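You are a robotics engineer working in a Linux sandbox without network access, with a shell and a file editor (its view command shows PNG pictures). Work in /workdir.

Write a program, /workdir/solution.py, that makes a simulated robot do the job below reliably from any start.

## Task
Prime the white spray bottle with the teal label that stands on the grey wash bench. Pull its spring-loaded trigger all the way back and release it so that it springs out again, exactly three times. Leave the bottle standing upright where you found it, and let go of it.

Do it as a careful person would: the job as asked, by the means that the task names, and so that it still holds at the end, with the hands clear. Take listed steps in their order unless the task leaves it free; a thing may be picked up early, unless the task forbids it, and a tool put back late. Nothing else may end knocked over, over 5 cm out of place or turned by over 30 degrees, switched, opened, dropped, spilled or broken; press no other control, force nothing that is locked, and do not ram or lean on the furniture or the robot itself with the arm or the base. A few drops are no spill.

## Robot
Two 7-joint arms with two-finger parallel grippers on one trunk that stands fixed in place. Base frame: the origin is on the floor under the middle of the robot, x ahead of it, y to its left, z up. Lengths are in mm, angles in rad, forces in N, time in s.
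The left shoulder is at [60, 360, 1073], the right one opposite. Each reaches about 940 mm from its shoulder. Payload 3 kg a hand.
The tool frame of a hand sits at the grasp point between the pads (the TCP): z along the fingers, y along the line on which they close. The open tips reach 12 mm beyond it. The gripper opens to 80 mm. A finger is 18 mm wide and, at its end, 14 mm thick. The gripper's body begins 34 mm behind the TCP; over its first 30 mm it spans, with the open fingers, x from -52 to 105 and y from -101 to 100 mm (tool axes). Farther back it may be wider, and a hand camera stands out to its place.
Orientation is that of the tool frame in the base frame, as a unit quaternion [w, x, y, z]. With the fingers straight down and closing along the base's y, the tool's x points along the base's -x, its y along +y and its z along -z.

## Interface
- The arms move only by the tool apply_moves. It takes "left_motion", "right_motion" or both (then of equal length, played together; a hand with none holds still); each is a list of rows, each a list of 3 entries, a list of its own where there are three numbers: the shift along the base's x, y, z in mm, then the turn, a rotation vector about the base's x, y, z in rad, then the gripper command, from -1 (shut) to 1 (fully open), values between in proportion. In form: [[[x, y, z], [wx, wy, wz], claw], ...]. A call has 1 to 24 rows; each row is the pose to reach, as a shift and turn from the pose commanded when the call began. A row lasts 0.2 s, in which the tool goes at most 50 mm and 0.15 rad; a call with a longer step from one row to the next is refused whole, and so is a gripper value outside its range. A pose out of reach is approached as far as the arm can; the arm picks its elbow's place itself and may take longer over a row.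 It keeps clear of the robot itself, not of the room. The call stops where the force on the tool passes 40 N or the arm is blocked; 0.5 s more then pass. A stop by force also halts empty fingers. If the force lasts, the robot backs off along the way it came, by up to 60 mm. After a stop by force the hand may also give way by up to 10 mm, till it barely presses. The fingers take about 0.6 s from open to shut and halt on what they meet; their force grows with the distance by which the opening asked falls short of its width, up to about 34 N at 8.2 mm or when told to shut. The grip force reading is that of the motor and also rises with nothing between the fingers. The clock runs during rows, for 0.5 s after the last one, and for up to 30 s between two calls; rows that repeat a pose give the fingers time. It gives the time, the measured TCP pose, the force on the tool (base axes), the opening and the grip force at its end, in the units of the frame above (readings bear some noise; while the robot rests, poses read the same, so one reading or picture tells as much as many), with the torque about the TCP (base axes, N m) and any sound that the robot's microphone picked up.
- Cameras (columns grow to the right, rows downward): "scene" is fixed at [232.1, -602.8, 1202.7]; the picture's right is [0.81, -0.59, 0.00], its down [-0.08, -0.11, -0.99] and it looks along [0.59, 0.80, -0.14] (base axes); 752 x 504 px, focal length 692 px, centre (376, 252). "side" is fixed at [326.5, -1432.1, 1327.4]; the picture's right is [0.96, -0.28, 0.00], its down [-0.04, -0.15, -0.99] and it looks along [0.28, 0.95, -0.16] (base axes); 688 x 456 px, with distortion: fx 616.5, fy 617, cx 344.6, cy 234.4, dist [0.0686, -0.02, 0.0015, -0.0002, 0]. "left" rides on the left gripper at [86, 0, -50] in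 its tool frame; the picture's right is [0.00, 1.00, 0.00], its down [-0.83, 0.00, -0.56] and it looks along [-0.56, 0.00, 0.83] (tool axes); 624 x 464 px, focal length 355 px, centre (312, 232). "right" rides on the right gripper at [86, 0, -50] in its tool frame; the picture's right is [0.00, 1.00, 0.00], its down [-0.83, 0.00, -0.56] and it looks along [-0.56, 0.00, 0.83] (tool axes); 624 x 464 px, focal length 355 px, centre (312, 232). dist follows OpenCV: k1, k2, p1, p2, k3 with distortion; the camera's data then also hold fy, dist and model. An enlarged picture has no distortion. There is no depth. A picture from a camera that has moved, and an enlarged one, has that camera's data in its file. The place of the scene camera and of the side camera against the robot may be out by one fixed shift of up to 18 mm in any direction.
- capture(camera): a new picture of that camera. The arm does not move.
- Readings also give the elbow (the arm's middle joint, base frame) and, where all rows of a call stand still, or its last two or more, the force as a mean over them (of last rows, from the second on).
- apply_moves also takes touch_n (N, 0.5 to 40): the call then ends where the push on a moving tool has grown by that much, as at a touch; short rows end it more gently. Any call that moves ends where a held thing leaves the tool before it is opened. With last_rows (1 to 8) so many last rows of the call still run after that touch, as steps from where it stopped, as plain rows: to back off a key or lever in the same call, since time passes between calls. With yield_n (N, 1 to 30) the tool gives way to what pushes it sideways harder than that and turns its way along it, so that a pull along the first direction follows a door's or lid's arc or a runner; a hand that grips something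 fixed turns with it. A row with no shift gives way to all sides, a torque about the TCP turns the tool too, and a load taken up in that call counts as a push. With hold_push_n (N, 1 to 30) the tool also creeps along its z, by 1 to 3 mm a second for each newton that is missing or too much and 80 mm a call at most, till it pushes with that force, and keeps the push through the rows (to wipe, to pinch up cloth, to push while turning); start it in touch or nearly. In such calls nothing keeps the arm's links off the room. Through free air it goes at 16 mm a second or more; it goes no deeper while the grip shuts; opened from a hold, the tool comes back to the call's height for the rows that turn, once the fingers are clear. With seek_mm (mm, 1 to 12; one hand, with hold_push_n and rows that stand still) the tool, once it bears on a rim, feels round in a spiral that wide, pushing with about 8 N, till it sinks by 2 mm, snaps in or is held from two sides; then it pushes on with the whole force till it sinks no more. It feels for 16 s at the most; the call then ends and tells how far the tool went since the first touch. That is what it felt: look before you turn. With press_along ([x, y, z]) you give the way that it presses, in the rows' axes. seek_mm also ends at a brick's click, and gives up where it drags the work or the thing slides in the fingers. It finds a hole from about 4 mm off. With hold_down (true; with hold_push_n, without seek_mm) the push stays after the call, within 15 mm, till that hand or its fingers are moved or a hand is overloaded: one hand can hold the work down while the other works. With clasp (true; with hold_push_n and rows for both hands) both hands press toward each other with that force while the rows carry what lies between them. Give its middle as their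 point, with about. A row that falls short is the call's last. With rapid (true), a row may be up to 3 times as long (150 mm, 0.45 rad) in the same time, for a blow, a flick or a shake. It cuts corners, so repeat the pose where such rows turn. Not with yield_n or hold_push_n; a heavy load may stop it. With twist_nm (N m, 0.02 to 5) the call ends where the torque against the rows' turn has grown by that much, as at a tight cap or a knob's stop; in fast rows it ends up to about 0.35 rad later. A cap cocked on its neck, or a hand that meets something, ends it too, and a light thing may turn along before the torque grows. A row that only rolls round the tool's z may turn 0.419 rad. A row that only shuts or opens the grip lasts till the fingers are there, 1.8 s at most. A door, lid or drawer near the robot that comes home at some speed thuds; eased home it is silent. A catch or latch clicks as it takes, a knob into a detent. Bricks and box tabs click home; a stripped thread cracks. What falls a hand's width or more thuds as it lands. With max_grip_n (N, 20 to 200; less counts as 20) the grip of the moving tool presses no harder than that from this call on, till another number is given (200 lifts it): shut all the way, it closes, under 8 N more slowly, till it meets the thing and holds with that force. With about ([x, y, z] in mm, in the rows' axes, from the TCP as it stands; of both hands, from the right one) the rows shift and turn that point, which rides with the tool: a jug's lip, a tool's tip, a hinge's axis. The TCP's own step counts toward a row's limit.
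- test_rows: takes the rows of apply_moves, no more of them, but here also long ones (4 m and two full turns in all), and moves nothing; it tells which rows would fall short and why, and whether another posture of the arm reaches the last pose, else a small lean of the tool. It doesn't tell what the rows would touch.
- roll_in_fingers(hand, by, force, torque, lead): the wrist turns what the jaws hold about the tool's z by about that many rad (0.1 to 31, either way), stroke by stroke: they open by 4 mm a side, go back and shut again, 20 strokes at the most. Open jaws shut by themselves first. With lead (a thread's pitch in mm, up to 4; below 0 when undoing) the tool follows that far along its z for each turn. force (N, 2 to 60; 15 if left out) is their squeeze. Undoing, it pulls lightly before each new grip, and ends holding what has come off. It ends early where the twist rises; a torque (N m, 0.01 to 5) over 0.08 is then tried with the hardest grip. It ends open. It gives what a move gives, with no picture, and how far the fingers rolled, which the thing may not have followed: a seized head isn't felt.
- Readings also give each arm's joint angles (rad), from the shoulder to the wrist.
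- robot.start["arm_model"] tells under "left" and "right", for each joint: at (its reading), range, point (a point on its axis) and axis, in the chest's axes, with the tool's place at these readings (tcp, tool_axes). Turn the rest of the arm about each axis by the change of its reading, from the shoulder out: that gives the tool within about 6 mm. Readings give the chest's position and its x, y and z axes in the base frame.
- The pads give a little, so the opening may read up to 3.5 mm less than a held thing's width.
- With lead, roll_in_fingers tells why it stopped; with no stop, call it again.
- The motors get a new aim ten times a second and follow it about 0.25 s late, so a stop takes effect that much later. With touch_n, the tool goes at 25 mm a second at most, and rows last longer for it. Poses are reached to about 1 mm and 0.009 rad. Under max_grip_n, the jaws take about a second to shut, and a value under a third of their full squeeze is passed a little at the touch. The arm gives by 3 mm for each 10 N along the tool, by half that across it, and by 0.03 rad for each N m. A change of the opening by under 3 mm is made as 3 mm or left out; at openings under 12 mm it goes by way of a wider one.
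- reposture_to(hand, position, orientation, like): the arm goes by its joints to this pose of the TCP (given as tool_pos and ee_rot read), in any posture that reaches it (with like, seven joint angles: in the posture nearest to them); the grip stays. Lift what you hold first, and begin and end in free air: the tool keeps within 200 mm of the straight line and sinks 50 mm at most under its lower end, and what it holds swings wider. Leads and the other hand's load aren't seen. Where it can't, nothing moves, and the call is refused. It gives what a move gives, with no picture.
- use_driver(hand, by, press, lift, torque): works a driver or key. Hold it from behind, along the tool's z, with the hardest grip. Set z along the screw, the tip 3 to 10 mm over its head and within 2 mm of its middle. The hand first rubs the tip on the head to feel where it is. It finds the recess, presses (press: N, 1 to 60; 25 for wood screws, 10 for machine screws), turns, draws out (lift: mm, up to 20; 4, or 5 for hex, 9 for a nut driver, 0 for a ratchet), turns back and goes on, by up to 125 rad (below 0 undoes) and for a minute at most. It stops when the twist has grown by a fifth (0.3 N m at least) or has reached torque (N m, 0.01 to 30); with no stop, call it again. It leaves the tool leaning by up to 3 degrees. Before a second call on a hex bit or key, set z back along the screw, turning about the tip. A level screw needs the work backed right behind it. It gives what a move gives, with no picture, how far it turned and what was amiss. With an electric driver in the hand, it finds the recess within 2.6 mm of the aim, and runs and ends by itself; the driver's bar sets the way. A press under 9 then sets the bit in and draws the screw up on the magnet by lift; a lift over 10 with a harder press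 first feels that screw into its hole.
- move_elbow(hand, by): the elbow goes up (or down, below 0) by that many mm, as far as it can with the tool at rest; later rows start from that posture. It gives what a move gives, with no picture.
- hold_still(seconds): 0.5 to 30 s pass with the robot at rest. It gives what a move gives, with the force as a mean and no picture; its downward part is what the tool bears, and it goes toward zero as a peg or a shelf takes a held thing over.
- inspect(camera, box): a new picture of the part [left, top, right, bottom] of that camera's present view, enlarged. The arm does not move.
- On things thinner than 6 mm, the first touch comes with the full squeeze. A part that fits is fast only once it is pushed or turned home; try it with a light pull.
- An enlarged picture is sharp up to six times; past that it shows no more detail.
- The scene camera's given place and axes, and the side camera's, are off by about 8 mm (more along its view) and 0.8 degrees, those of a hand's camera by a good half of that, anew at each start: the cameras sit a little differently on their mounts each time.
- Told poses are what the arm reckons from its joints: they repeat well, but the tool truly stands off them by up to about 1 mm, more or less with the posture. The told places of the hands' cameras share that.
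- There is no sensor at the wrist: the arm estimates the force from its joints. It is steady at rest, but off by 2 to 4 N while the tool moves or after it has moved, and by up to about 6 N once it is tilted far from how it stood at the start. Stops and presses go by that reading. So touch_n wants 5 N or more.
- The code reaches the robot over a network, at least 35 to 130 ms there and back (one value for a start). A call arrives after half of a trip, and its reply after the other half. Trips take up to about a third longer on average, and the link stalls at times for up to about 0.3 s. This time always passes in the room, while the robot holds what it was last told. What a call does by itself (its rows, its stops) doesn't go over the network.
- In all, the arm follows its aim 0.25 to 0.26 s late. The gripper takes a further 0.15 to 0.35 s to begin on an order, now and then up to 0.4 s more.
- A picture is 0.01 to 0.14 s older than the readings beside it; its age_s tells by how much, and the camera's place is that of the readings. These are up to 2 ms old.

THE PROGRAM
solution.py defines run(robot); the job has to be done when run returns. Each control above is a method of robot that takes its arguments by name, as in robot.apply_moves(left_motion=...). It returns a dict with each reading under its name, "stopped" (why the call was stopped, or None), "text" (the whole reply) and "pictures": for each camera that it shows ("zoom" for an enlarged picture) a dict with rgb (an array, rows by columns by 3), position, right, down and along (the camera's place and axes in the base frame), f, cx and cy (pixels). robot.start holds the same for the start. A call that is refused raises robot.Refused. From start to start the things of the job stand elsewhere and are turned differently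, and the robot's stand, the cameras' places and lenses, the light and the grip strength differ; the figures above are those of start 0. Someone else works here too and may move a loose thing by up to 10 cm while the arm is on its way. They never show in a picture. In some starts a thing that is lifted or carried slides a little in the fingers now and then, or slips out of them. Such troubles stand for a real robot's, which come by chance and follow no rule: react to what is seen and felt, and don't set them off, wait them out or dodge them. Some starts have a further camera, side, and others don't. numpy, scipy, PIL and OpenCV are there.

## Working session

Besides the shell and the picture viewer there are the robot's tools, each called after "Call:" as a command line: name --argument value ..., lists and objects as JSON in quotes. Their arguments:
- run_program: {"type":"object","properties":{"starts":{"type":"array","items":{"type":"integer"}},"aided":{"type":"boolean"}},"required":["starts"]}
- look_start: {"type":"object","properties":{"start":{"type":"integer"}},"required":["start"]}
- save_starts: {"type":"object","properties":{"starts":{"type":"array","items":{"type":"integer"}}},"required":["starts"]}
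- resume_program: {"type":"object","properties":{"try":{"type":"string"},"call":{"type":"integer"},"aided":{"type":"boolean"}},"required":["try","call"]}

Start 0 reads:
time: 0.0
left_tool_pos: [591.6, 170.2, 1090.3]
left_ee_rot: [0.0, 0.0, 1.0, 0.0]
left_contact_force: [0.0, 0.0, 0.0]
left_wrist_torque: [0.0, 0.0, 0.0]
left_gripper_width: 80.2
left_finger_force: 0.1
left_joint angles: [0.23, 0.037, 0.113, 1.974, -0.005, 1.133, 0.347]
left_elbow: [148.9, 330.1, 1386.0]
right_tool_pos: [517.9, -195.4, 1142.9]
right_ee_rot: [0.0, -0.001, 1.0, 0.0]
right_contact_force: [0.0, 0.0, 0.0]
right_wrist_torque: [0.0, 0.0, 0.0]
right_gripper_width: 80.2
right_finger_force: 0.0
right_joint angles: [0.213, -0.23, 0.122, 2.136, 0.028, 1.232, 0.319]
right_elbow: [65.9, -349.0, 1398.9]
chest position: [-0.0, -0.1, 1073.1]
chest axes: [[1.0, 0.0002, 0.0], [-0.0002, 1.0, 0.0], [0.0, 0.0, 1.0]]
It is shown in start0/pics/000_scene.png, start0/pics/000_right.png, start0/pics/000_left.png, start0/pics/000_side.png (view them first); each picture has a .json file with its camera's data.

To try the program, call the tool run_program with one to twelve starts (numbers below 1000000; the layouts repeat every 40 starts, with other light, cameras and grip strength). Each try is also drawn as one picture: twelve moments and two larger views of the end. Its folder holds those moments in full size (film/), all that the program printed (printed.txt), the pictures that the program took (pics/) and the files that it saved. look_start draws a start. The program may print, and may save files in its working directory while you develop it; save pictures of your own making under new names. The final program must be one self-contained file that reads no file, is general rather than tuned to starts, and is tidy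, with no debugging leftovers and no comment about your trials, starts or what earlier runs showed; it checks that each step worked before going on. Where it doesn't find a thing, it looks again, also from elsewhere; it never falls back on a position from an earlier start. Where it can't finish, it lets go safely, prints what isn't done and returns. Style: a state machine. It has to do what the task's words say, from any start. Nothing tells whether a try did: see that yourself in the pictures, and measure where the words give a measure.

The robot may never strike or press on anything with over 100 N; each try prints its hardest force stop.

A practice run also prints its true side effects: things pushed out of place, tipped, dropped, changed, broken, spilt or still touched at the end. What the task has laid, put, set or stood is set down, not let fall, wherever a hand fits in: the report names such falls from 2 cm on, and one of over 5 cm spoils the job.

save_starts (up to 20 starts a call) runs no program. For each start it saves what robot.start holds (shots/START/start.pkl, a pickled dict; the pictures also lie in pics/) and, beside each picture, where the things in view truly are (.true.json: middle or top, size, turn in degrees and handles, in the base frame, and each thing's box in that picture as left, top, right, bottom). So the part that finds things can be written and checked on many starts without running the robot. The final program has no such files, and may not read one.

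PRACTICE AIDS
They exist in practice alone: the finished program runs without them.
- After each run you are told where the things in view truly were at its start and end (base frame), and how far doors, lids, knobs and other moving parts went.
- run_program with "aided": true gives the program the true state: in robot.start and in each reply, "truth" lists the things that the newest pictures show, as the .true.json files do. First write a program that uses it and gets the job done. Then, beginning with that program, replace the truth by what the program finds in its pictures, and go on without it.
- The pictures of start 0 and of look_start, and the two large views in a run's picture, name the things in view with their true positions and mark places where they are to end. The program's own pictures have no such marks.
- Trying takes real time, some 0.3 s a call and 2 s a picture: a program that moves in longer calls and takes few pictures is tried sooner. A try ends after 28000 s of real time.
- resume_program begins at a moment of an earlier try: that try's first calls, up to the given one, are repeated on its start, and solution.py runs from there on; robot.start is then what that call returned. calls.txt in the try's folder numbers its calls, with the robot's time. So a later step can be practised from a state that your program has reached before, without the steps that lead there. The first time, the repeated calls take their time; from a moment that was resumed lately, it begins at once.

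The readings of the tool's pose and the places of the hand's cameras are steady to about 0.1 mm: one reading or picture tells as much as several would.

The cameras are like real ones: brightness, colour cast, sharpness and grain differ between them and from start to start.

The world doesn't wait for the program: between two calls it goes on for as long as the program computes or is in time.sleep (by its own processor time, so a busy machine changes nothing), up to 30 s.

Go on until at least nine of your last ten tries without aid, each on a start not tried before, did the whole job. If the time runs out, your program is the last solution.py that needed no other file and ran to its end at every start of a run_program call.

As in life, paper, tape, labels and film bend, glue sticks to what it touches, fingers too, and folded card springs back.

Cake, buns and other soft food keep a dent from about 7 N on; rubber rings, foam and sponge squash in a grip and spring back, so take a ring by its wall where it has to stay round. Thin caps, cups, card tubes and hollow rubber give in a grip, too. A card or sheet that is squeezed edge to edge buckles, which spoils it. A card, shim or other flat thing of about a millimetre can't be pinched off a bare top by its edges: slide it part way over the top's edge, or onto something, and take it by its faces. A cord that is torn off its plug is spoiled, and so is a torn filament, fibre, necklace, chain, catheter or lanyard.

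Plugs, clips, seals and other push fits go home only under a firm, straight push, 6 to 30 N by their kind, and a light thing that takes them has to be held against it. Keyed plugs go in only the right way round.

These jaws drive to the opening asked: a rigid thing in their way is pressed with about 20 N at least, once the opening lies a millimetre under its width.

```bash
cd /workdir; ls -laR . | head -60; cat start0/pics/*.json; nproc; free -g; python3 -V; pip list 2>/dev/null | head -60
```

```text
.:
total 16
drwxr-xr-x  4 agent agent 4096 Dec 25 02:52 .
drwxr-xr-x 22 root  root  4096 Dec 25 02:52 ..
drwxr-xr-x  2 agent agent 4096 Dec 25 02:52 pics
drwxr-xr-x  3 agent agent 4096 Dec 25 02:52 start0

./pics:
total 8
drwxr-xr-x 2 agent agent 4096 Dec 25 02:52 .
drwxr-xr-x 4 agent agent 4096 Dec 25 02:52 ..

./start0:
total 12
drwxr-xr-x 3 agent agent 4096 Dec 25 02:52 .
drwxr-xr-x 4 agent agent 4096 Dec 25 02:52 ..
drwxr-xr-x 2 agent agent 4096 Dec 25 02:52 pics

./start0/pics:
total 1488
drwxr-xr-x 2 agent agent   4096 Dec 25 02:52 .
drwxr-xr-x 3 agent agent   4096 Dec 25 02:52 ..
-rw-r--r-- 1 agent agent    191 Jan  1  1970 000_left.json
-rw-r--r-- 1 agent agent 319522 Jan  1  1970 000_left.png
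-rw-r--r-- 1 agent agent    195 Jan  1  1970 000_right.json
-rw-r--r-- 1 agent agent 284469 Jan  1  1970 000_right.png
-rw-r--r-- 1 agent agent    194 Jan  1  1970 000_scene.json
-rw-r--r-- 1 agent agent 540635 Jan  1  1970 000_scene.png
-rw-r--r-- 1 agent agent    275 Jan  1  1970 000_side.json
-rw-r--r-- 1 agent agent 346468 Jan  1  1970 000_side.png
{"position": [504.0, 170.9, 1139.9], "right": [0.0002, 1.0, 0.0007], "down": [0.827, -0.0006, 0.5622], "along": [0.5622, 0.0004, -0.827], "f": 355.2, "cx": 312.0, "cy": 232.0, "age_s": 0.097}{"position": [431.6, -195.9, 1193.4], "right": [-0.0014, 1.0, -0.0002], "down": [0.8265, 0.0013, 0.5629], "along": [0.5629, 0.0006, -0.8265], "f": 355.2, "cx": 312.0, "cy": 232.0, "age_s": 0.111}{"position": [232.1, -602.8, 1202.7], "right": [0.8051, -0.5932, 0.0], "down": [-0.0801, -0.1087, -0.9908], "along": [0.5877, 0.7977, -0.135], "f": 692.4, "cx": 376.0, "cy": 252.0, "age_s": 0.1}{"position": [326.5, -1432.1, 1327.4], "right": [0.9593, -0.2823, 0.0], "down": [-0.0445, -0.1514, -0.9875], "along": [0.2787, 0.9473, -0.1578], "f": 616.5, "cx": 344.6, "cy": 234.4, "fy": 617.0, "dist": [0.0686, -0.02, 0.0015, -0.0002, 0], "model": "radial", "age_s": 0.114}2
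               total        used        free      shared  buff/cache   available
Mem:               3           0           3           0           0           3
Swap:              0           0           0
Python 3.13.15
```

View /workdir/start0/pics/000_scene.png

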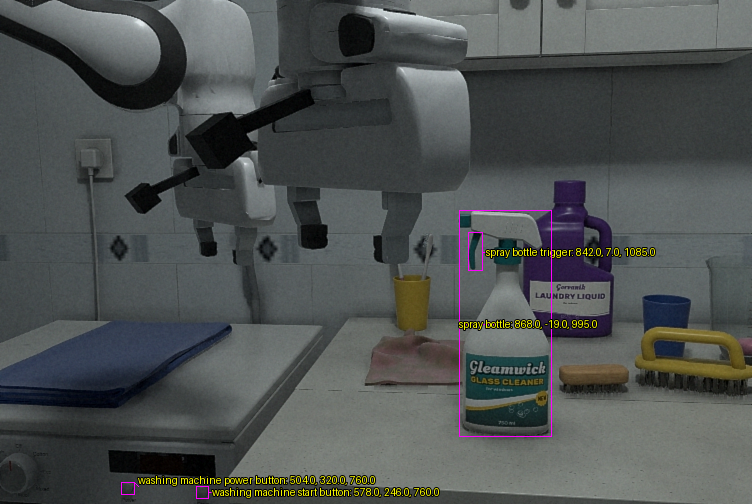

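View /workdir/start0/pics/000_right.png

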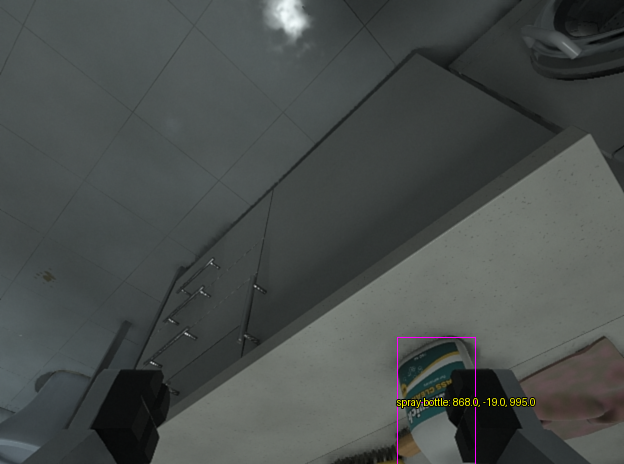

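View /workdir/start0/pics/000_left.png

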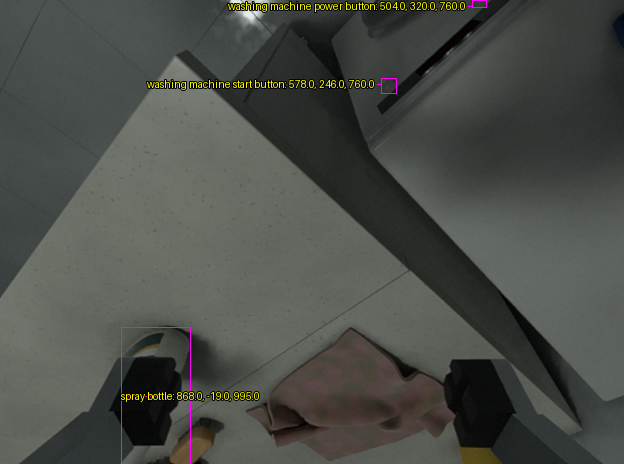

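View /workdir/start0/pics/000_side.png

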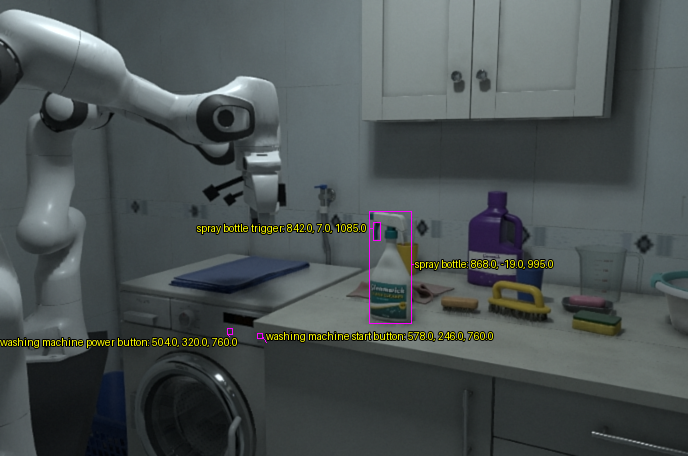

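Call:
save_starts --starts '[0,1,2,3,4,5,6,7,8,9,10,11,12,13,14,15,16,17,18,19]'

```text
shots/0: start.pkl, pics/000_scene.true.json, pics/000_right.true.json, pics/000_left.true.json, pics/000_side.true.json
shots/1: start.pkl, pics/000_scene.true.json, pics/000_right.true.json, pics/000_left.true.json
shots/2: start.pkl, pics/000_scene.true.json, pics/000_right.true.json, pics/000_left.true.json, pics/000_side.true.json
shots/3: start.pkl, pics/000_scene.true.json, pics/000_right.true.json, pics/000_left.true.json
shots/4: start.pkl, pics/000_scene.true.json, pics/000_right.true.json, pics/000_left.true.json, pics/000_side.true.json
shots/5: start.pkl, pics/000_scene.true.json, pics/000_right.true.json, pics/000_left.true.json
shots/6: start.pkl, pics/000_scene.true.json, pics/000_right.true.json, pics/000_left.true.json, pics/000_side.true.json
shots/7: start.pkl, pics/000_scene.true.json, pics/000_right.true.json, pics/000_left.true.json
shots/8: start.pkl, pics/000_scene.true.json, pics/000_right.true.json, pics/000_left.true.json
shots/9: start.pkl, pics/000_scene.true.json, pics/000_right.true.json, pics/000_left.true.json, pics/000_side.true.json
shots/10: start.pkl, pics/000_scene.true.json, pics/000_right.true.json, pics/000_left.true.json
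shots/11: start.pkl, pics/000_scene.true.json, pics/000_right.true.json, pics/000_left.true.json, pics/000_side.true.json
shots/12: start.pkl, pics/000_scene.true.json, pics/000_right.true.json, pics/000_left.true.json
shots/13: start.pkl, pics/000_scene.true.json, pics/000_right.true.json, pics/000_left.true.json, pics/000_side.true.json
shots/14: start.pkl, pics/000_scene.true.json, pics/000_right.true.json, pics/000_left.true.json
shots/15: start.pkl, pics/000_scene.true.json, pics/000_right.true.json, pics/000_left.true.json, pics/000_side.true.json
shots/16: start.pkl, pics/000_scene.true.json, pics/000_right.true.json, pics/000_left.true.json
shots/17: start.pkl, pics/000_scene.true.json, pics/000_right.true.json, pics/000_left.true.json, pics/000_side.true.json
shots/18: start.pkl, pics/000_scene.true.json, pics/000_right.true.json, pics/000_left.true.json
shots/19: start.pkl, pics/000_scene.true.json, pics/000_right.true.json, pics/000_left.true.json
```

```bash
cd /workdir; ls -R shots/0; cat shots/0/pics/000_scene.true.json; echo; python3 -c "
import pickle,json
s=pickle.load(open('shots/0/start.pkl','rb'))
for k,v in s.items():
    if k=='pictures':
        for c,p in v.items(): print(c,{a:(b if a!='rgb' else b.shape) for a,b in p.items()})
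    else: print(k,':',v)
for i in range(20):
    t=json.load(open(f'shots/{i}/pics/000_scene.true.json'))
    print(i,t)
"
```

```text
shots/0:
pics
start.pkl

shots/0/pics:
000_left.json
000_left.png
000_left.true.json
000_right.json
000_right.png
000_right.true.json
000_scene.json
000_scene.png
000_scene.true.json
000_side.json
000_side.png
000_side.true.json
{"time_s": 0.0, "things": [{"name": "spray bottle trigger", "centre": [842.0, 7.0, 1085.0], "handles": [[837.0, 11.0, 1080.0]], "moves": "turns", "axis": [-0.71, -0.71, 0.0], "pivot": [845.0, 4.0, 1108.0], "now": -0.0, "shut_open": [0.0, 20.0], "box": [468, 232, 482, 270]}, {"name": "washing machine start button", "centre": [578.0, 246.0, 760.0], "handles": [[577.0, 245.0, 760.0]], "moves": "slides", "axis": [0.71, 0.71, 0.0], "now": -0.0, "shut_open": [0.0, 2.0], "box": [196, 486, 208, 498]}, {"name": "spray bottle", "centre": [868.0, -19.0, 995.0], "size": [111.0, 58.0, 270.0], "yaw": -45.0, "tilt": 0, "foot_top_z": [860.0, 1130.0], "box": [459, 210, 551, 436]}, {"name": "washing machine power button", "centre": [504.0, 320.0, 760.0], "handles": [[503.0, 319.0, 760.0]], "moves": "slides", "axis": [0.71, 0.71, 0.0], "now": -0.0, "shut_open": [0.0, 2.0], "box": [121, 482, 134, 494]}]}
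stopped : None
text : time: 0.0
left_tool_pos: [591.6, 170.2, 1090.3]
left_ee_rot: [0.0, 0.0, 1.0, 0.0]
left_contact_force: [0.0, 0.0, 0.0]
left_wrist_torque: [0.0, 0.0, 0.0]
left_gripper_width: 80.2
left_finger_force: 0.1
left_joint angles: [0.23, 0.037, 0.113, 1.974, -0.005, 1.133, 0.347]
left_elbow: [148.9, 330.1, 1386.0]
right_tool_pos: [517.9, -195.4, 1142.9]
right_ee_rot: [0.0, -0.001, 1.0, 0.0]
right_contact_force: [0.0, 0.0, 0.0]
right_wrist_torque: [0.0, 0.0, 0.0]
right_gripper_width: 80.2
right_finger_force: 0.0
right_joint angles: [0.213, -0.23, 0.122, 2.136, 0.028, 1.232, 0.319]
right_elbow: [65.9, -349.0, 1398.9]
chest position: [-0.0, -0.1, 1073.1]
chest axes: [[1.0, 0.0002, 0.0], [-0.0002, 1.0, 0.0], [0.0, 0.0, 1.0]]
time : 0.0
left_tool_pos : [591.6, 170.2, 1090.3]
left_ee_rot : [0.0, 0.0, 1.0, 0.0]
left_contact_force : [0.0, 0.0, 0.0]
left_wrist_torque : [0.0, 0.0, 0.0]
left_gripper_width : 80.2
left_finger_force : 0.1
left_joint angles : [0.23, 0.037, 0.113, 1.974, -0.005, 1.133, 0.347]
left_elbow : [148.9, 330.1, 1386.0]
right_tool_pos : [517.9, -195.4, 1142.9]
right_ee_rot : [0.0, -0.001, 1.0, 0.0]
right_contact_force : [0.0, 0.0, 0.0]
right_wrist_torque : [0.0, 0.0, 0.0]
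right_gripper_width : 80.2
right_finger_force : 0.0
right_joint angles : [0.213, -0.23, 0.122, 2.136, 0.028, 1.232, 0.319]
right_elbow : [65.9, -349.0, 1398.9]
chest position : [-0.0, -0.1, 1073.1]
chest axes : [[1.0, 0.0002, 0.0], [-0.0002, 1.0, 0.0], [0.0, 0.0, 1.0]]
scene {'position': array([ 232.1, -602.8, 1202.7]), 'right': array([ 0.8051, -0.5932,  0.    ]), 'down': array([-0.0801, -0.1087, -0.9908]), 'along': array([ 0.5877,  0.7977, -0.135 ]), 'f': 692.4, 'cx': 376.0, 'cy': 252.0, 'age_s': 0.1, 'rgb': (504, 752, 3)}
right {'position': array([ 431.6, -195.9, 1193.4]), 'right': array([-1.4e-03,  1.0e+00, -2.0e-04]), 'down': array([0.8265, 0.0013, 0.5629]), 'along': array([ 5.629e-01,  6.000e-04, -8.265e-01]), 'f': 355.2, 'cx': 312.0, 'cy': 232.0, 'age_s': 0.111, 'rgb': (464, 624, 3)}
left {'position': array([ 504. ,  170.9, 1139.9]), 'right': array([2.e-04, 1.e+00, 7.e-04]), 'down': array([ 8.270e-01, -6.000e-04,  5.622e-01]), 'along': array([ 5.622e-01,  4.000e-04, -8.270e-01]), 'f': 355.2, 'cx': 312.0, 'cy': 232.0, 'age_s': 0.097, 'rgb': (464, 624, 3)}
side {'position': array([  326.5, -1432.1,  1327.4]), 'right': array([ 0.9593, -0.2823,  0.    ]), 'down': array([-0.0445, -0.1514, -0.9875]), 'along': array([ 0.2787,  0.9473, -0.1578]), 'f': 616.5, 'cx': 344.6, 'cy': 234.4, 'fy': 617.0, 'dist': array([ 0.0686, -0.02  ,  0.0015, -0.0002,  0.    ]), 'model': 'radial', 'age_s': 0.114, 'rgb': (456, 688, 3)}
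arm_model : {'left': {'at': [0.23038, 0.03683, 0.11414, 1.97327, -0.00454, 1.13185, 0.34645], 'range': [[-2.86234, 2.86234], [-1.72788, 1.72788], [-2.86234, 2.86234], [0.10472, 3.03687], [-2.86234, 2.86234], [-0.57596, 3.12414], [-3.64774, 2.07694]], 'point': [[60.0, 360.0, 0.0], [60.0, 360.0, 0.0], [71.3, 357.3, 315.8], [148.9, 329.5, 312.8], [509.0, 200.0, 224.2], [509.0, 200.0, 224.2], [591.7, 170.1, 117.2]], 'axis': [[0.0, 0.0, -1.0], [0.2283, 0.9736, 0.0], [-0.0358, 0.0084, -0.9993], [0.3376, 0.9413, -0.0042], [-0.8514, 0.3073, 0.4251], [0.3394, 0.9406, -0.0001], [0.0002, 0.0, 1.0]], 'slides': [False, False, False, False, False, False, False], 'tcp': [591.7, 170.1, 17.2], 'tool_axes': [[-1.0, -0.0002, 0.0002], [-0.0002, 1.0, 0.0], [-0.0002, 0.0, -1.0]]}, 'right': {'at': [0.21223, -0.22986, 0.122, 2.13663, 0.02827, 1.2329, 0.31974], 'range': [[-2.86234, 2.86234], [-1.72788, 1.72788], [-2.86234, 2.86234], [0.10472, 3.03687], [-2.86234, 2.86234], [-0.57596, 3.12414], [-3.64774, 2.07694]], 'point': [[60.0, -360.0, 0.0], [60.0, -360.0, 0.0], [-10.4, -375.2, 307.7], [65.4, -348.6, 326.3], [434.4, -223.2, 277.0], [434.4, -223.2, 277.0], [517.9, -195.5, 170.1]], 'axis': [[0.0, 0.0, 1.0], [-0.2107, 0.9776, 0.0], [-0.2228, -0.048, 0.9737], [-0.3249, 0.9453, -0.0277], [0.8953, 0.298, -0.3311], [-0.3162, 0.9487, -0.001], [0.0007, -0.0008, -1.0]], 'slides': [False, False, False, False, False, False, False], 'tcp': [518.0, -195.5, 70.1], 'tool_axes': [[-1.0, -0.0019, -0.0007], [-0.0019, 1.0, -0.0008], [0.0007, -0.0008, -1.0]]}}
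0 {'time_s': 0.0, 'things': [{'name': 'spray bottle trigger', 'centre': [842.0, 7.0, 1085.0], 'handles': [[837.0, 11.0, 1080.0]], 'moves': 'turns', 'axis': [-0.71, -0.71, 0.0], 'pivot': [845.0, 4.0, 1108.0], 'now': -0.0, 'shut_open': [0.0, 20.0], 'box': [468, 232, 482, 270]}, {'name': 'washing machine start button', 'centre': [578.0, 246.0, 760.0], 'handles': [[577.0, 245.0, 760.0]], 'moves': 'slides', 'axis': [0.71, 0.71, 0.0], 'now': -0.0, 'shut_open': [0.0, 2.0], 'box': [196, 486, 208, 498]}, {'name': 'spray bottle', 'centre': [868.0, -19.0, 995.0], 'size': [111.0, 58.0, 270.0], 'yaw': -45.0, 'tilt': 0, 'foot_top_z': [860.0, 1130.0], 'box': [459, 210, 551, 436]}, {'name': 'washing machine power button', 'centre': [504.0, 320.0, 760.0], 'handles': [[503.0, 319.0, 760.0]], 'moves': 'slides', 'axis': [0.71, 0.71, 0.0], 'now': -0.0, 'shut_open': [0.0, 2.0], 'box': [121, 482, 134, 494]}]}
1 {'time_s': 0.0, 'things': [{'name': 'spray bottle trigger', 'centre': [807.0, -29.0, 1085.0], 'handles': [[802.0, -24.0, 1080.0]], 'moves': 'turns', 'axis': [-0.71, -0.71, 0.0], 'pivot': [810.0, -32.0, 1108.0], 'now': -0.0, 'shut_open': [0.0, 20.0], 'box': [452, 228, 468, 268]}, {'name': 'spray bottle', 'centre': [833.0, -55.0, 995.0], 'size': [111.0, 58.0, 270.0], 'yaw': -45.0, 'tilt': 0, 'foot_top_z': [860.0, 1130.0], 'box': [441, 203, 538, 450]}, {'name': 'washing machine start button', 'centre': [543.0, 211.0, 760.0], 'handles': [[542.0, 209.0, 760.0]], 'moves': 'slides', 'axis': [0.71, 0.71, 0.0], 'now': -0.0, 'shut_open': [0.0, 2.0]}, {'name': 'washing machine power button', 'centre': [469.0, 285.0, 760.0], 'handles': [[467.0, 284.0, 760.0]], 'moves': 'slides', 'axis': [0.71, 0.71, 0.0], 'now': -0.0, 'shut_open': [0.0, 2.0], 'box': [148, 417, 158, 428]}]}
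2 {'time_s': 0.0, 'things': [{'name': 'spray bottle trigger', 'centre': [877.0, -29.0, 1085.0], 'handles': [[873.0, -24.0, 1080.0]], 'moves': 'turns', 'axis': [-0.71, -0.71, 0.0], 'pivot': [880.0, -32.0, 1108.0], 'now': -0.0, 'shut_open': [0.0, 20.0], 'box': [512, 235, 521, 257]}, {'name': 'washing machine start button', 'centre': [614.0, 211.0, 760.0], 'handles': [[612.0, 209.0, 760.0]], 'moves': 'slides', 'axis': [0.71, 0.71, 0.0], 'now': -0.0, 'shut_open': [0.0, 2.0], 'box': [255, 446, 266, 457]}, {'name': 'washing machine power button', 'centre': [539.0, 285.0, 760.0], 'handles': [[538.0, 284.0, 760.0]], 'moves': 'slides', 'axis': [0.71, 0.71, 0.0], 'now': -0.0, 'shut_open': [0.0, 2.0], 'box': [187, 441, 198, 452]}, {'name': 'spray bottle', 'centre': [903.0, -55.0, 995.0], 'size': [111.0, 58.0, 270.0], 'yaw': -45.0, 'tilt': 0, 'foot_top_z': [860.0, 1130.0], 'box': [501, 239, 585, 408]}]}
3 {'time_s': 0.0, 'things': [{'name': 'spray bottle trigger', 'centre': [842.0, 7.0, 1085.0], 'handles': [[837.0, 11.0, 1080.0]], 'moves': 'turns', 'axis': [-0.71, -0.71, 0.0], 'pivot': [845.0, 4.0, 1108.0], 'now': -0.0, 'shut_open': [0.0, 20.0], 'box': [486, 235, 496, 260]}, {'name': 'washing machine power button', 'centre': [504.0, 320.0, 760.0], 'handles': [[503.0, 319.0, 760.0]], 'moves': 'slides', 'axis': [0.71, 0.71, 0.0], 'now': -0.0, 'shut_open': [0.0, 2.0], 'box': [245, 393, 253, 401]}, {'name': 'washing machine start button', 'centre': [578.0, 246.0, 760.0], 'handles': [[577.0, 245.0, 760.0]], 'moves': 'slides', 'axis': [0.71, 0.71, 0.0], 'now': -0.0, 'shut_open': [0.0, 2.0], 'box': [295, 398, 303, 406]}, {'name': 'washing machine program dial', 'centre': [389.0, 424.0, 776.0], 'handles': [[387.0, 423.0, 776.0]], 'moves': 'turns', 'axis': [0.71, 0.71, 0.0], 'pivot': [396.0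, 431.0, 776.0], 'now': -0.0, 'shut_open': [0.0, 315.0], 'box': [161, 370, 188, 397]}]}
4 {'time_s': 0.0, 'things': [{'name': 'spray bottle trigger', 'centre': [842.0, 6.0, 1085.0], 'handles': [[837.0, 11.0, 1080.0]], 'moves': 'turns', 'axis': [-0.71, -0.71, 0.0], 'pivot': [845.0, 4.0, 1108.0], 'now': -0.0, 'shut_open': [0.0, 20.0], 'box': [452, 230, 458, 246]}, {'name': 'washing machine start button', 'centre': [578.0, 246.0, 760.0], 'handles': [[577.0, 245.0, 760.0]], 'moves': 'slides', 'axis': [0.71, 0.71, 0.0], 'now': -0.0, 'shut_open': [0.0, 2.0]}, {'name': 'washing machine power button', 'centre': [504.0, 320.0, 760.0], 'handles': [[503.0, 319.0, 760.0]], 'moves': 'slides', 'axis': [0.71, 0.71, 0.0], 'now': -0.0, 'shut_open': [0.0, 2.0]}]}
5 {'time_s': 0.0, 'things': [{'name': 'spray bottle trigger', 'centre': [842.0, 77.0, 1085.0], 'handles': [[837.0, 82.0, 1080.0]], 'moves': 'turns', 'axis': [-0.71, -0.71, 0.0], 'pivot': [845.0, 74.0, 1108.0], 'now': -0.0, 'shut_open': [0.0, 20.0], 'box': [358, 217, 365, 235]}, {'name': 'spray bottle', 'centre': [868.0, 51.0, 995.0], 'size': [111.0, 58.0, 270.0], 'yaw': -45.0, 'tilt': 0, 'foot_top_z': [860.0, 1130.0], 'box': [353, 205, 400, 314]}, {'name': 'washing machine start button', 'centre': [578.0, 317.0, 760.0], 'handles': [[577.0, 315.0, 760.0]], 'moves': 'slides', 'axis': [0.71, 0.71, 0.0], 'now': -0.0, 'shut_open': [0.0, 2.0], 'box': [218, 347, 224, 353]}]}
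6 {'time_s': 0.0, 'things': [{'name': 'spray bottle trigger', 'centre': [842.0, 77.0, 1085.0], 'handles': [[837.0, 82.0, 1080.0]], 'moves': 'turns', 'axis': [-0.71, -0.71, 0.0], 'pivot': [845.0, 74.0, 1108.0], 'now': -0.0, 'shut_open': [0.0, 20.0], 'box': [497, 238, 511, 275]}, {'name': 'washing machine start button', 'centre': [578.0, 317.0, 760.0], 'handles': [[577.0, 315.0, 760.0]], 'moves': 'slides', 'axis': [0.71, 0.71, 0.0], 'now': -0.0, 'shut_open': [0.0, 2.0], 'box': [240, 467, 251, 479]}, {'name': 'washing machine power button', 'centre': [504.0, 391.0, 760.0], 'handles': [[503.0, 390.0, 760.0]], 'moves': 'slides', 'axis': [0.71, 0.71, 0.0], 'now': -0.0, 'shut_open': [0.0, 2.0], 'box': [175, 458, 186, 470]}, {'name': 'spray bottle', 'centre': [868.0, 51.0, 995.0], 'size': [111.0, 58.0, 270.0], 'yaw': -45.0, 'tilt': 0, 'foot_top_z': [860.0, 1130.0], 'box': [488, 217, 578, 442]}, {'name': 'hand towel', 'centre': [587.0, 686.0, 861.0], 'corners': [[826.0, 739.0, 859.0], [660.0, 924.0, 866.0], [342.0, 631.0, 853.0], [516.0, 451.0, 853.0]], 'top_z': 878.0, 'own_corners': [[342.0, 631.0, 853.0], [349.0, 625.0, 859.0], [350.0, 620.0, 864.0], [359.0, 638.0, 870.0]], 'lies_open': 0.26, 'box': [47, 312, 298, 391]}]}
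7 {'time_s': 0.0, 'things': [{'name': 'spray bottle trigger', 'centre': [877.0, -29.0, 1085.0], 'handles': [[873.0, -24.0, 1080.0]], 'moves': 'turns', 'axis': [-0.71, -0.71, 0.0], 'pivot': [880.0, -32.0, 1108.0], 'now': -0.0, 'shut_open': [0.0, 20.0], 'box': [505, 212, 518, 248]}, {'name': 'washing machine start button', 'centre': [614.0, 211.0, 760.0], 'handles': [[612.0, 209.0, 760.0]], 'moves': 'slides', 'axis': [0.71, 0.71, 0.0], 'now': -0.0, 'shut_open': [0.0, 2.0], 'box': [249, 435, 260, 446]}, {'name': 'washing machine power button', 'centre': [539.0, 285.0, 760.0], 'handles': [[538.0, 284.0, 760.0]], 'moves': 'slides', 'axis': [0.71, 0.71, 0.0], 'now': -0.0, 'shut_open': [0.0, 2.0], 'box': [182, 429, 193, 440]}, {'name': 'washing machine program dial', 'centre': [424.0, 389.0, 776.0], 'handles': [[423.0, 387.0, 776.0]], 'moves': 'turns', 'axis': [0.71, 0.71, 0.0], 'pivot': [431.0, 396.0, 776.0], 'now': -0.0, 'shut_open': [0.0, 315.0], 'box': [71, 400, 108, 436]}]}
8 {'time_s': 0.0, 'things': [{'name': 'spray bottle trigger', 'centre': [807.0, -29.0, 1085.0], 'handles': [[802.0, -24.0, 1080.0]], 'moves': 'turns', 'axis': [-0.71, -0.71, 0.0], 'pivot': [810.0, -32.0, 1108.0], 'now': -0.0, 'shut_open': [0.0, 20.0], 'box': [436, 239, 452, 280]}, {'name': 'washing machine start button', 'centre': [543.0, 211.0, 760.0], 'handles': [[542.0, 209.0, 760.0]], 'moves': 'slides', 'axis': [0.71, 0.71, 0.0], 'now': -0.0, 'shut_open': [0.0, 2.0]}, {'name': 'washing machine power button', 'centre': [469.0, 285.0, 760.0], 'handles': [[467.0, 284.0, 760.0]], 'moves': 'slides', 'axis': [0.71, 0.71, 0.0], 'now': -0.0, 'shut_open': [0.0, 2.0], 'box': [124, 456, 135, 468]}, {'name': 'spray bottle', 'centre': [833.0, -55.0, 995.0], 'size': [111.0, 58.0, 270.0], 'yaw': -45.0, 'tilt': 0,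 'foot_top_z': [860.0, 1130.0], 'box': [427, 215, 523, 468]}, {'name': 'washing machine program dial', 'centre': [353.0, 389.0, 776.0], 'handles': [[352.0, 387.0, 776.0]], 'moves': 'turns', 'axis': [0.71, 0.71, 0.0], 'pivot': [361.0, 396.0, 776.0], 'now': -0.0, 'shut_open': [0.0, 315.0], 'box': [31, 416, 64, 453]}, {'name': 'face cloth', 'centre': [961.0, 193.0, 869.0], 'corners': [[1124.0, 168.0, 863.0], [976.0, 374.0, 863.0], [789.0, 181.0, 863.0], [972.0, 41.0, 863.0]], 'top_z': 904.0, 'own_corners': [[976.0, 374.0, 863.0], [789.0, 181.0, 863.0], [972.0, 41.0, 863.0], [1124.0, 168.0, 863.0]], 'lies_open': 0.73, 'box': [366, 347, 568, 413]}, {'name': 'hand towel', 'centre': [552.0, 580.0, 861.0], 'corners': [[791.0, 633.0, 859.0], [625.0, 818.0, 866.0], [307.0, 525.0, 853.0], [481.0, 345.0, 853.0]], 'top_z': 878.0, 'own_corners': [[307.0, 525.0, 853.0], [314.0, 519.0, 859.0], [315.0, 514.0, 864.0], [323.0, 532.0, 870.0]], 'lies_open': 0.26, 'box': [22, 308, 293, 387]}]}
9 {'time_s': 0.0, 'things': [{'name': 'spray bottle trigger', 'centre': [842.0, 7.0, 1085.0], 'handles': [[837.0, 11.0, 1080.0]], 'moves': 'turns', 'axis': [-0.71, -0.71, 0.0], 'pivot': [845.0, 4.0, 1108.0], 'now': -0.0, 'shut_open': [0.0, 20.0]}, {'name': 'washing machine start button', 'centre': [578.0, 246.0, 760.0], 'handles': [[577.0, 245.0, 760.0]], 'moves': 'slides', 'axis': [0.71, 0.71, 0.0], 'now': -0.0, 'shut_open': [0.0, 2.0], 'box': [261, 427, 271, 438]}, {'name': 'washing machine power button', 'centre': [504.0, 320.0, 760.0], 'handles': [[503.0, 319.0, 760.0]], 'moves': 'slides', 'axis': [0.71, 0.71, 0.0], 'now': -0.0, 'shut_open': [0.0, 2.0], 'box': [200, 415, 210, 426]}, {'name': 'washing machine program dial', 'centre': [389.0, 424.0, 776.0], 'handles': [[387.0, 423.0, 776.0]], 'moves':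 'turns', 'axis': [0.71, 0.71, 0.0], 'pivot': [396.0, 431.0, 776.0], 'now': -0.0, 'shut_open': [0.0, 315.0], 'box': [101, 380, 134, 414]}]}
10 {'time_s': 0.0, 'things': [{'name': 'spray bottle trigger', 'centre': [807.0, 42.0, 1085.0], 'handles': [[802.0, 47.0, 1080.0]], 'moves': 'turns', 'axis': [-0.71, -0.71, 0.0], 'pivot': [810.0, 39.0, 1108.0], 'now': -0.0, 'shut_open': [0.0, 20.0], 'box': [467, 246, 475, 261]}, {'name': 'spray bottle', 'centre': [833.0, 16.0, 995.0], 'size': [111.0, 58.0, 270.0], 'yaw': -45.0, 'tilt': 0, 'foot_top_z': [860.0, 1130.0], 'box': [456, 234, 495, 318]}, {'name': 'washing machine start button', 'centre': [543.0, 281.0, 760.0], 'handles': [[542.0, 280.0, 760.0]], 'moves': 'slides', 'axis': [0.71, 0.71, 0.0], 'now': -0.0, 'shut_open': [0.0, 2.0]}]}
11 {'time_s': 0.0, 'things': [{'name': 'spray bottle trigger', 'centre': [842.0, -64.0, 1085.0], 'handles': [[837.0, -59.0, 1080.0]], 'moves': 'turns', 'axis': [-0.71, -0.71, 0.0], 'pivot': [845.0, -67.0, 1108.0], 'now': -0.0, 'shut_open': [0.0, 20.0], 'box': [441, 242, 457, 283]}, {'name': 'washing machine start button', 'centre': [578.0, 175.0, 760.0], 'handles': [[577.0, 174.0, 760.0]], 'moves': 'slides', 'axis': [0.71, 0.71, 0.0], 'now': -0.0, 'shut_open': [0.0, 2.0]}, {'name': 'washing machine power button', 'centre': [504.0, 249.0, 760.0], 'handles': [[503.0, 248.0, 760.0]], 'moves': 'slides', 'axis': [0.71, 0.71, 0.0], 'now': -0.0, 'shut_open': [0.0, 2.0], 'box': [123, 455, 134, 466]}, {'name': 'spray bottle', 'centre': [868.0, -90.0, 995.0], 'size': [111.0, 58.0, 270.0], 'yaw': -45.0, 'tilt': 0, 'foot_top_z': [860.0, 1130.0], 'box': [431, 218, 529, 470]}, {'name': 'washing machine program dial', 'centre': [389.0, 353.0, 776.0], 'handles': [[387.0, 352.0, 776.0]], 'moves': 'turns', 'axis':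 [0.71, 0.71, 0.0], 'pivot': [396.0, 361.0, 776.0], 'now': -0.0, 'shut_open': [0.0, 315.0], 'box': [24, 415, 59, 451]}, {'name': 'face cloth', 'centre': [996.0, 158.0, 869.0], 'corners': [[1159.0, 133.0, 863.0], [1011.0, 339.0, 863.0], [825.0, 145.0, 863.0], [1007.0, 5.0, 863.0]], 'top_z': 904.0, 'own_corners': [[1011.0, 339.0, 863.0], [825.0, 145.0, 863.0], [1007.0, 5.0, 863.0], [1159.0, 133.0, 863.0]], 'lies_open': 0.73, 'box': [365, 325, 565, 404]}]}
12 {'time_s': 0.0, 'things': [{'name': 'spray bottle trigger', 'centre': [842.0, 77.0, 1085.0], 'handles': [[837.0, 82.0, 1080.0]], 'moves': 'turns', 'axis': [-0.71, -0.71, 0.0], 'pivot': [845.0, 74.0, 1108.0], 'now': -0.0, 'shut_open': [0.0, 20.0], 'box': [463, 238, 471, 261]}, {'name': 'washing machine start button', 'centre': [578.0, 317.0, 760.0], 'handles': [[577.0, 315.0, 760.0]], 'moves': 'slides', 'axis': [0.71, 0.71, 0.0], 'now': -0.0, 'shut_open': [0.0, 2.0], 'box': [275, 402, 283, 410]}, {'name': 'washing machine power button', 'centre': [504.0, 391.0, 760.0], 'handles': [[503.0, 390.0, 760.0]], 'moves': 'slides', 'axis': [0.71, 0.71, 0.0], 'now': -0.0, 'shut_open': [0.0, 2.0], 'box': [225, 398, 233, 406]}, {'name': 'spray bottle', 'centre': [868.0, 51.0, 995.0], 'size': [111.0, 58.0, 270.0], 'yaw': -45.0, 'tilt': 0, 'foot_top_z': [860.0, 1130.0], 'box': [456, 224, 516, 372]}, {'name': 'washing machine program dial', 'centre': [389.0, 495.0, 776.0], 'handles': [[387.0, 493.0, 776.0]], 'moves': 'turns', 'axis': [0.71, 0.71, 0.0], 'pivot': [396.0, 502.0, 776.0], 'now': -0.0, 'shut_open': [0.0, 315.0], 'box': [141, 376, 168, 403]}]}
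13 {'time_s': 0.0, 'things': [{'name': 'spray bottle trigger', 'centre': [877.0, -29.0, 1085.0], 'handles': [[873.0, -24.0, 1080.0]], 'moves': 'turns', 'axis': [-0.71, -0.71, 0.0], 'pivot': [880.0, -32.0, 1108.0], 'now': -0.0, 'shut_open': [0.0, 20.0], 'box': [437, 206, 449, 240]}, {'name': 'washing machine start button', 'centre': [614.0, 211.0, 760.0], 'handles': [[612.0, 209.0, 760.0]], 'moves': 'slides', 'axis': [0.71, 0.71, 0.0], 'now': -0.0, 'shut_open': [0.0, 2.0], 'box': [194, 415, 205, 425]}, {'name': 'spray bottle', 'centre': [903.0, -55.0, 995.0], 'size': [111.0, 58.0, 270.0], 'yaw': -45.0, 'tilt': 0, 'foot_top_z': [860.0, 1130.0], 'box': [429, 185, 509, 385]}, {'name': 'washing machine power button', 'centre': [539.0, 285.0, 760.0], 'handles': [[538.0, 284.0, 760.0]], 'moves': 'slides', 'axis': [0.71, 0.71, 0.0], 'now': -0.0, 'shut_open': [0.0, 2.0], 'box': [129, 409, 140, 420]}]}
14 {'time_s': 0.0, 'things': [{'name': 'spray bottle trigger', 'centre': [877.0, 42.0, 1085.0], 'handles': [[873.0, 47.0, 1080.0]], 'moves': 'turns', 'axis': [-0.71, -0.71, 0.0], 'pivot': [880.0, 39.0, 1108.0], 'now': -0.0, 'shut_open': [0.0, 20.0], 'box': [426, 236, 436, 262]}, {'name': 'spray bottle', 'centre': [903.0, 16.0, 995.0], 'size': [111.0, 58.0, 270.0], 'yaw': -45.0, 'tilt': 0, 'foot_top_z': [860.0, 1130.0], 'box': [419, 219, 483, 380]}, {'name': 'washing machine start button', 'centre': [614.0, 281.0, 760.0], 'handles': [[612.0, 280.0, 760.0]], 'moves': 'slides', 'axis': [0.71, 0.71, 0.0], 'now': -0.0, 'shut_open': [0.0, 2.0], 'box': [246, 383, 252, 391]}, {'name': 'washing machine power button', 'centre': [539.0, 355.0, 760.0], 'handles': [[538.0, 354.0, 760.0]], 'moves': 'slides', 'axis': [0.71, 0.71, 0.0], 'now': -0.0, 'shut_open': [0.0, 2.0], 'box': [200, 374, 208, 382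]}, {'name': 'washing machine program dial', 'centre': [424.0, 459.0, 776.0], 'handles': [[423.0, 458.0, 776.0]], 'moves': 'turns', 'axis': [0.71, 0.71, 0.0], 'pivot': [431.0, 467.0, 776.0], 'now': -0.0, 'shut_open': [0.0, 315.0], 'box': [124, 347, 150, 373]}]}
15 {'time_s': 0.0, 'things': [{'name': 'spray bottle trigger', 'centre': [842.0, 7.0, 1085.0], 'handles': [[837.0, 11.0, 1080.0]], 'moves': 'turns', 'axis': [-0.71, -0.71, 0.0], 'pivot': [845.0, 4.0, 1108.0], 'now': -0.0, 'shut_open': [0.0, 20.0], 'box': [412, 234, 426, 272]}, {'name': 'washing machine start button', 'centre': [578.0, 246.0, 760.0], 'handles': [[577.0, 245.0, 760.0]], 'moves': 'slides', 'axis': [0.71, 0.71, 0.0], 'now': -0.0, 'shut_open': [0.0, 2.0], 'box': [150, 454, 160, 463]}, {'name': 'washing machine power button', 'centre': [504.0, 320.0, 760.0], 'handles': [[503.0, 319.0, 760.0]], 'moves': 'slides', 'axis': [0.71, 0.71, 0.0], 'now': -0.0, 'shut_open': [0.0, 2.0], 'box': [85, 442, 96, 453]}, {'name': 'spray bottle', 'centre': [868.0, -19.0, 995.0], 'size': [111.0, 58.0, 270.0], 'yaw': -45.0, 'tilt': 0, 'foot_top_z': [860.0, 1130.0], 'box': [402, 210, 494, 445]}, {'name': 'washing machine program dial', 'centre': [389.0, 424.0, 776.0], 'handles': [[387.0, 423.0, 776.0]], 'moves': 'turns', 'axis': [0.71, 0.71, 0.0], 'pivot': [396.0, 431.0, 776.0], 'now': -0.0, 'shut_open': [0.0, 315.0], 'box': [0, 406, 14, 440]}]}
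16 {'time_s': 0.0, 'things': [{'name': 'spray bottle trigger', 'centre': [842.0, 7.0, 1085.0], 'handles': [[837.0, 11.0, 1080.0]], 'moves': 'turns', 'axis': [-0.71, -0.71, 0.0], 'pivot': [845.0, 4.0, 1108.0], 'now': -0.0, 'shut_open': [0.0, 20.0], 'box': [474, 241, 484, 267]}, {'name': 'washing machine start button', 'centre': [578.0, 246.0, 760.0], 'handles': [[577.0, 245.0, 760.0]], 'moves': 'slides', 'axis': [0.71, 0.71, 0.0], 'now': -0.0, 'shut_open': [0.0, 2.0], 'box': [294, 403, 302, 411]}, {'name': 'washing machine power button', 'centre': [504.0, 320.0, 760.0], 'handles': [[503.0, 319.0, 760.0]], 'moves': 'slides', 'axis': [0.71, 0.71, 0.0], 'now': -0.0, 'shut_open': [0.0, 2.0], 'box': [246, 398, 254, 406]}]}
17 {'time_s': 0.0, 'things': [{'name': 'spray bottle trigger', 'centre': [807.0, -29.0, 1085.0], 'handles': [[802.0, -24.0, 1080.0]], 'moves': 'turns', 'axis': [-0.71, -0.71, 0.0], 'pivot': [810.0, -32.0, 1108.0], 'now': -0.0, 'shut_open': [0.0, 20.0], 'box': [446, 195, 460, 229]}, {'name': 'washing machine start button', 'centre': [543.0, 211.0, 760.0], 'handles': [[542.0, 209.0, 760.0]], 'moves': 'slides', 'axis': [0.71, 0.71, 0.0], 'now': -0.0, 'shut_open': [0.0, 2.0], 'box': [191, 425, 203, 436]}, {'name': 'washing machine power button', 'centre': [469.0, 285.0, 760.0], 'handles': [[467.0, 284.0, 760.0]], 'moves': 'slides', 'axis': [0.71, 0.71, 0.0], 'now': -0.0, 'shut_open': [0.0, 2.0], 'box': [117, 426, 129, 437]}, {'name': 'spray bottle', 'centre': [833.0, -55.0, 995.0], 'size': [111.0, 58.0, 270.0], 'yaw': -45.0, 'tilt': 0, 'foot_top_z': [860.0, 1130.0], 'box': [435, 176, 511, 369]}]}
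18 {'time_s': 0.0, 'things': [{'name': 'spray bottle trigger', 'centre': [877.0, 42.0, 1085.0], 'handles': [[873.0, 47.0, 1080.0]], 'moves': 'turns', 'axis': [-0.71, -0.71, 0.0], 'pivot': [880.0, 39.0, 1108.0], 'now': -0.0, 'shut_open': [0.0, 20.0], 'box': [488, 219, 501, 255]}, {'name': 'washing machine start button', 'centre': [614.0, 281.0, 760.0], 'handles': [[612.0, 280.0, 760.0]], 'moves': 'slides', 'axis': [0.71, 0.71, 0.0], 'now': -0.0, 'shut_open': [0.0, 2.0], 'box': [236, 441, 247, 452]}, {'name': 'washing machine power button', 'centre': [539.0, 356.0, 760.0], 'handles': [[538.0, 354.0, 760.0]], 'moves': 'slides', 'axis': [0.71, 0.71, 0.0], 'now': -0.0, 'shut_open': [0.0, 2.0], 'box': [169, 435, 180, 446]}, {'name': 'spray bottle', 'centre': [903.0, 16.0, 995.0], 'size': [111.0, 58.0, 270.0], 'yaw': -45.0, 'tilt': 0, 'foot_top_z': [860.0, 1130.0], 'box': [479, 199, 563, 408]}, {'name': 'washing machine program dial', 'centre': [424.0, 459.0, 776.0], 'handles': [[422.0, 458.0, 776.0]], 'moves': 'turns', 'axis': [0.71, 0.71, 0.0], 'pivot': [431.0, 467.0, 776.0], 'now': -0.0, 'shut_open': [0.0, 315.0], 'box': [59, 406, 96, 442]}]}
19 {'time_s': 0.0, 'things': [{'name': 'spray bottle trigger', 'centre': [807.0, 42.0, 1085.0], 'handles': [[802.0, 47.0, 1080.0]], 'moves': 'turns', 'axis': [-0.71, -0.71, 0.0], 'pivot': [810.0, 39.0, 1108.0], 'now': -0.0, 'shut_open': [0.0, 20.0], 'box': [500, 218, 514, 255]}, {'name': 'washing machine start button', 'centre': [543.0, 281.0, 760.0], 'handles': [[542.0, 280.0, 760.0]], 'moves': 'slides', 'axis': [0.71, 0.71, 0.0], 'now': -0.0, 'shut_open': [0.0, 2.0], 'box': [235, 432, 246, 443]}, {'name': 'spray bottle', 'centre': [833.0, 16.0, 995.0], 'size': [111.0, 58.0, 270.0], 'yaw': -45.0, 'tilt': 0, 'foot_top_z': [860.0, 1130.0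], 'box': [486, 223, 578, 420]}, {'name': 'washing machine power button', 'centre': [469.0, 356.0, 760.0], 'handles': [[467.0, 354.0, 760.0]], 'moves': 'slides', 'axis': [0.71, 0.71, 0.0], 'now': -0.0, 'shut_open': [0.0, 2.0], 'box': [170, 422, 180, 432]}, {'name': 'washing machine program dial', 'centre': [353.0, 459.0, 776.0], 'handles': [[352.0, 458.0, 776.0]], 'moves': 'turns', 'axis': [0.71, 0.71, 0.0], 'pivot': [361.0, 467.0, 776.0], 'now': -0.0, 'shut_open': [0.0, 315.0], 'box': [62, 387, 98, 423]}]}
```

```bash
cd /workdir; mkdir -p dev; cat > dev/mont.py <<'E'
import sys,cv2,numpy as np
def mont(files,out,cols=4,w=480,labels=None):
    ims=[]
    for i,f in enumerate(files):
        im=cv2.imread(f) if isinstance(f,str) else f
        if im is None: im=np.zeros((300,400,3),np.uint8)
        h=int(w*0.72); s=min(w/im.shape[1],h/im.shape[0])
        r=cv2.resize(im,None,fx=s,fy=s,interpolation=cv2.INTER_AREA if s<1 else cv2.INTER_CUBIC)
        c=np.zeros((h,w,3),np.uint8); c[:min(h,r.shape[0]),:min(w,r.shape[1])]=r[:h,:w]
        cv2.putText(c,labels[i] if labels else (f[-32:] if isinstance(f,str) else str(i)),(4,14),0,0.45,(0,255,255),1)
        ims.append(c)
    while len(ims)%cols: ims.append(np.zeros_like(ims[0]))
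    cv2.imwrite(out,np.vstack([np.hstack(ims[i:i+cols]) for i in range(0,len(ims),cols)]))
if __name__=='__main__':
    mont(sys.argv[4:],sys.argv[1],int(sys.argv[2]),int(sys.argv[3]))
E
python3 dev/mont.py dev/m.png 4 480 $(for i in $(seq 0 19); do echo shots/$i/pics/000_scene.png; done)
python3 -c "
import pickle,json,numpy as np
for i in range(20):
    s=pickle.load(open(f'shots/{i}/start.pkl','rb'))
    p=s['pictures']
    print(i,s['left_tool_pos'],s['right_tool_pos'],s['chest position'],p['scene']['position'],p['scene']['f'],p['scene'].get('dist'),p['scene']['rgb'].shape,p['right']['f'],p['right']['rgb'].shape,p['right'].get('dist'),p['left']['f'])
"
```

```text
0 [591.6, 170.2, 1090.3] [517.9, -195.4, 1142.9] [-0.0, -0.1, 1073.1] [ 232.1 -602.8 1202.7] 692.4 None (504, 752, 3) 355.2 (464, 624, 3) None 355.2
1 [528.9, 160.0, 1143.3] [574.8, -249.6, 1123.3] [0.0, -0.0, 1072.8] [ 486.7 -694.4 1288.8] 692.4 None (504, 752, 3) 355.2 (464, 624, 3) None 355.2
2 [524.9, 193.1, 1185.6] [585.7, -300.4, 1132.6] [0.1, -0.0, 1072.8] [ 197.2 -636.  1256.6] 692.4 None (504, 752, 3) 355.2 (464, 624, 3) None 355.2
3 [494.9, 242.8, 1141.3] [528.0, -234.6, 1182.5] [0.2, -0.1, 1072.9] [  20.  -916.9 1313.5] 692.4 None (504, 752, 3) 355.2 (464, 624, 3) None 355.2
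4 [498.8, 217.0, 1192.7] [495.8, -267.8, 1123.8] [-0.0, -0.1, 1072.9] [ -188.9 -1058.7  1872.1] 692.4 None (504, 752, 3) 355.2 (464, 624, 3) None 355.2
5 [586.0, 357.4, 1190.1] [650.5, -236.8, 1119.3] [0.0, -0.0, 1073.0] [ -242.7 -1028.9  1621.5] 692.4 None (504, 752, 3) 355.2 (464, 624, 3) None 355.2
6 [595.8, 361.8, 1167.4] [537.1, -168.7, 1098.6] [-0.0, -0.1, 1073.0] [ 320.5 -596.6 1190.1] 692.4 None (504, 752, 3) 355.2 (464, 624, 3) None 355.2
7 [519.9, 136.7, 1114.2] [558.4, -319.0, 1166.7] [-0.0, -0.1, 1073.1] [ 222.4 -675.7 1249.8] 692.4 None (504, 752, 3) 355.2 (464, 624, 3) None 355.2
8 [583.1, 203.5, 1091.7] [574.9, -310.1, 1093.2] [0.0, -0.1, 1072.9] [ 459.6 -739.3 1189.9] 692.4 None (504, 752, 3) 355.2 (464, 624, 3) None 355.2
9 [494.3, 178.1, 1110.9] [531.3, -259.1, 1163.6] [0.1, -0.1, 1072.8] [ 317.6 -661.4 1327.3] 692.4 None (504, 752, 3) 355.2 (464, 624, 3) None 355.2
10 [603.2, 321.4, 1182.7] [627.6, -272.0, 1093.8] [0.2, -0.0, 1072.9] [ -54.5   38.  1528.2] 325.9 None (504, 752, 3) 355.2 (464, 624, 3) None 355.2
11 [607.0, 151.5, 1085.3] [607.6, -275.2, 1120.1] [0.1, -0.1, 1072.9] [ 497.2 -732.  1248.5] 692.4 None (504, 752, 3) 355.2 (464, 624, 3) None 355.2
12 [595.7, 315.5, 1121.8] [517.1, -204.2, 1132.2] [-0.0, -0.0, 1073.1] [  11.5 -868.9 1264.5] 692.4 None (504, 752, 3) 355.2 (464, 624, 3) None 355.2
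13 [635.7, 168.2, 1132.7] [518.7, -271.7, 1095.4] [-0.1, 0.1, 1073.0] [ 309.4 -671.3 1352.5] 692.4 None (504, 752, 3) 355.2 (464, 624, 3) None 355.2
14 [495.8, 201.1, 1111.3] [637.5, -205.2, 1104.1] [0.0, -0.0, 1073.0] [ 349.3 -921.4 1452. ] 692.4 None (504, 752, 3) 355.2 (464, 624, 3) None 355.2
15 [535.2, 170.4, 1085.8] [591.6, -204.5, 1106.2] [0.1, -0.1, 1073.1] [ 422.5 -637.4 1298.6] 692.4 None (504, 752, 3) 355.2 (464, 624, 3) None 355.2
16 [509.3, 250.2, 1193.8] [512.5, -254.5, 1147.0] [-0.0, 0.0, 1073.0] [  96.2 -987.3 1278.5] 692.4 None (504, 752, 3) 355.2 (464, 624, 3) None 355.2
17 [499.6, 152.1, 1162.4] [541.8, -332.6, 1091.3] [-0.0, 0.2, 1073.1] [  67.4 -549.7 1305.7] 692.4 None (504, 752, 3) 355.2 (464, 624, 3) None 355.2
18 [566.5, 228.2, 1132.4] [487.5, -172.0, 1086.1] [-0.0, 0.1, 1073.0] [ 259.4 -612.7 1272.8] 692.4 None (504, 752, 3) 355.2 (464, 624, 3) None 355.2
19 [538.5, 267.9, 1121.1] [609.2, -212.0, 1143.4] [0.1, 0.0, 1073.2] [ 296.1 -568.6 1279.9] 692.4 None (504, 752, 3) 355.2 (464, 624, 3) None 355.2
```

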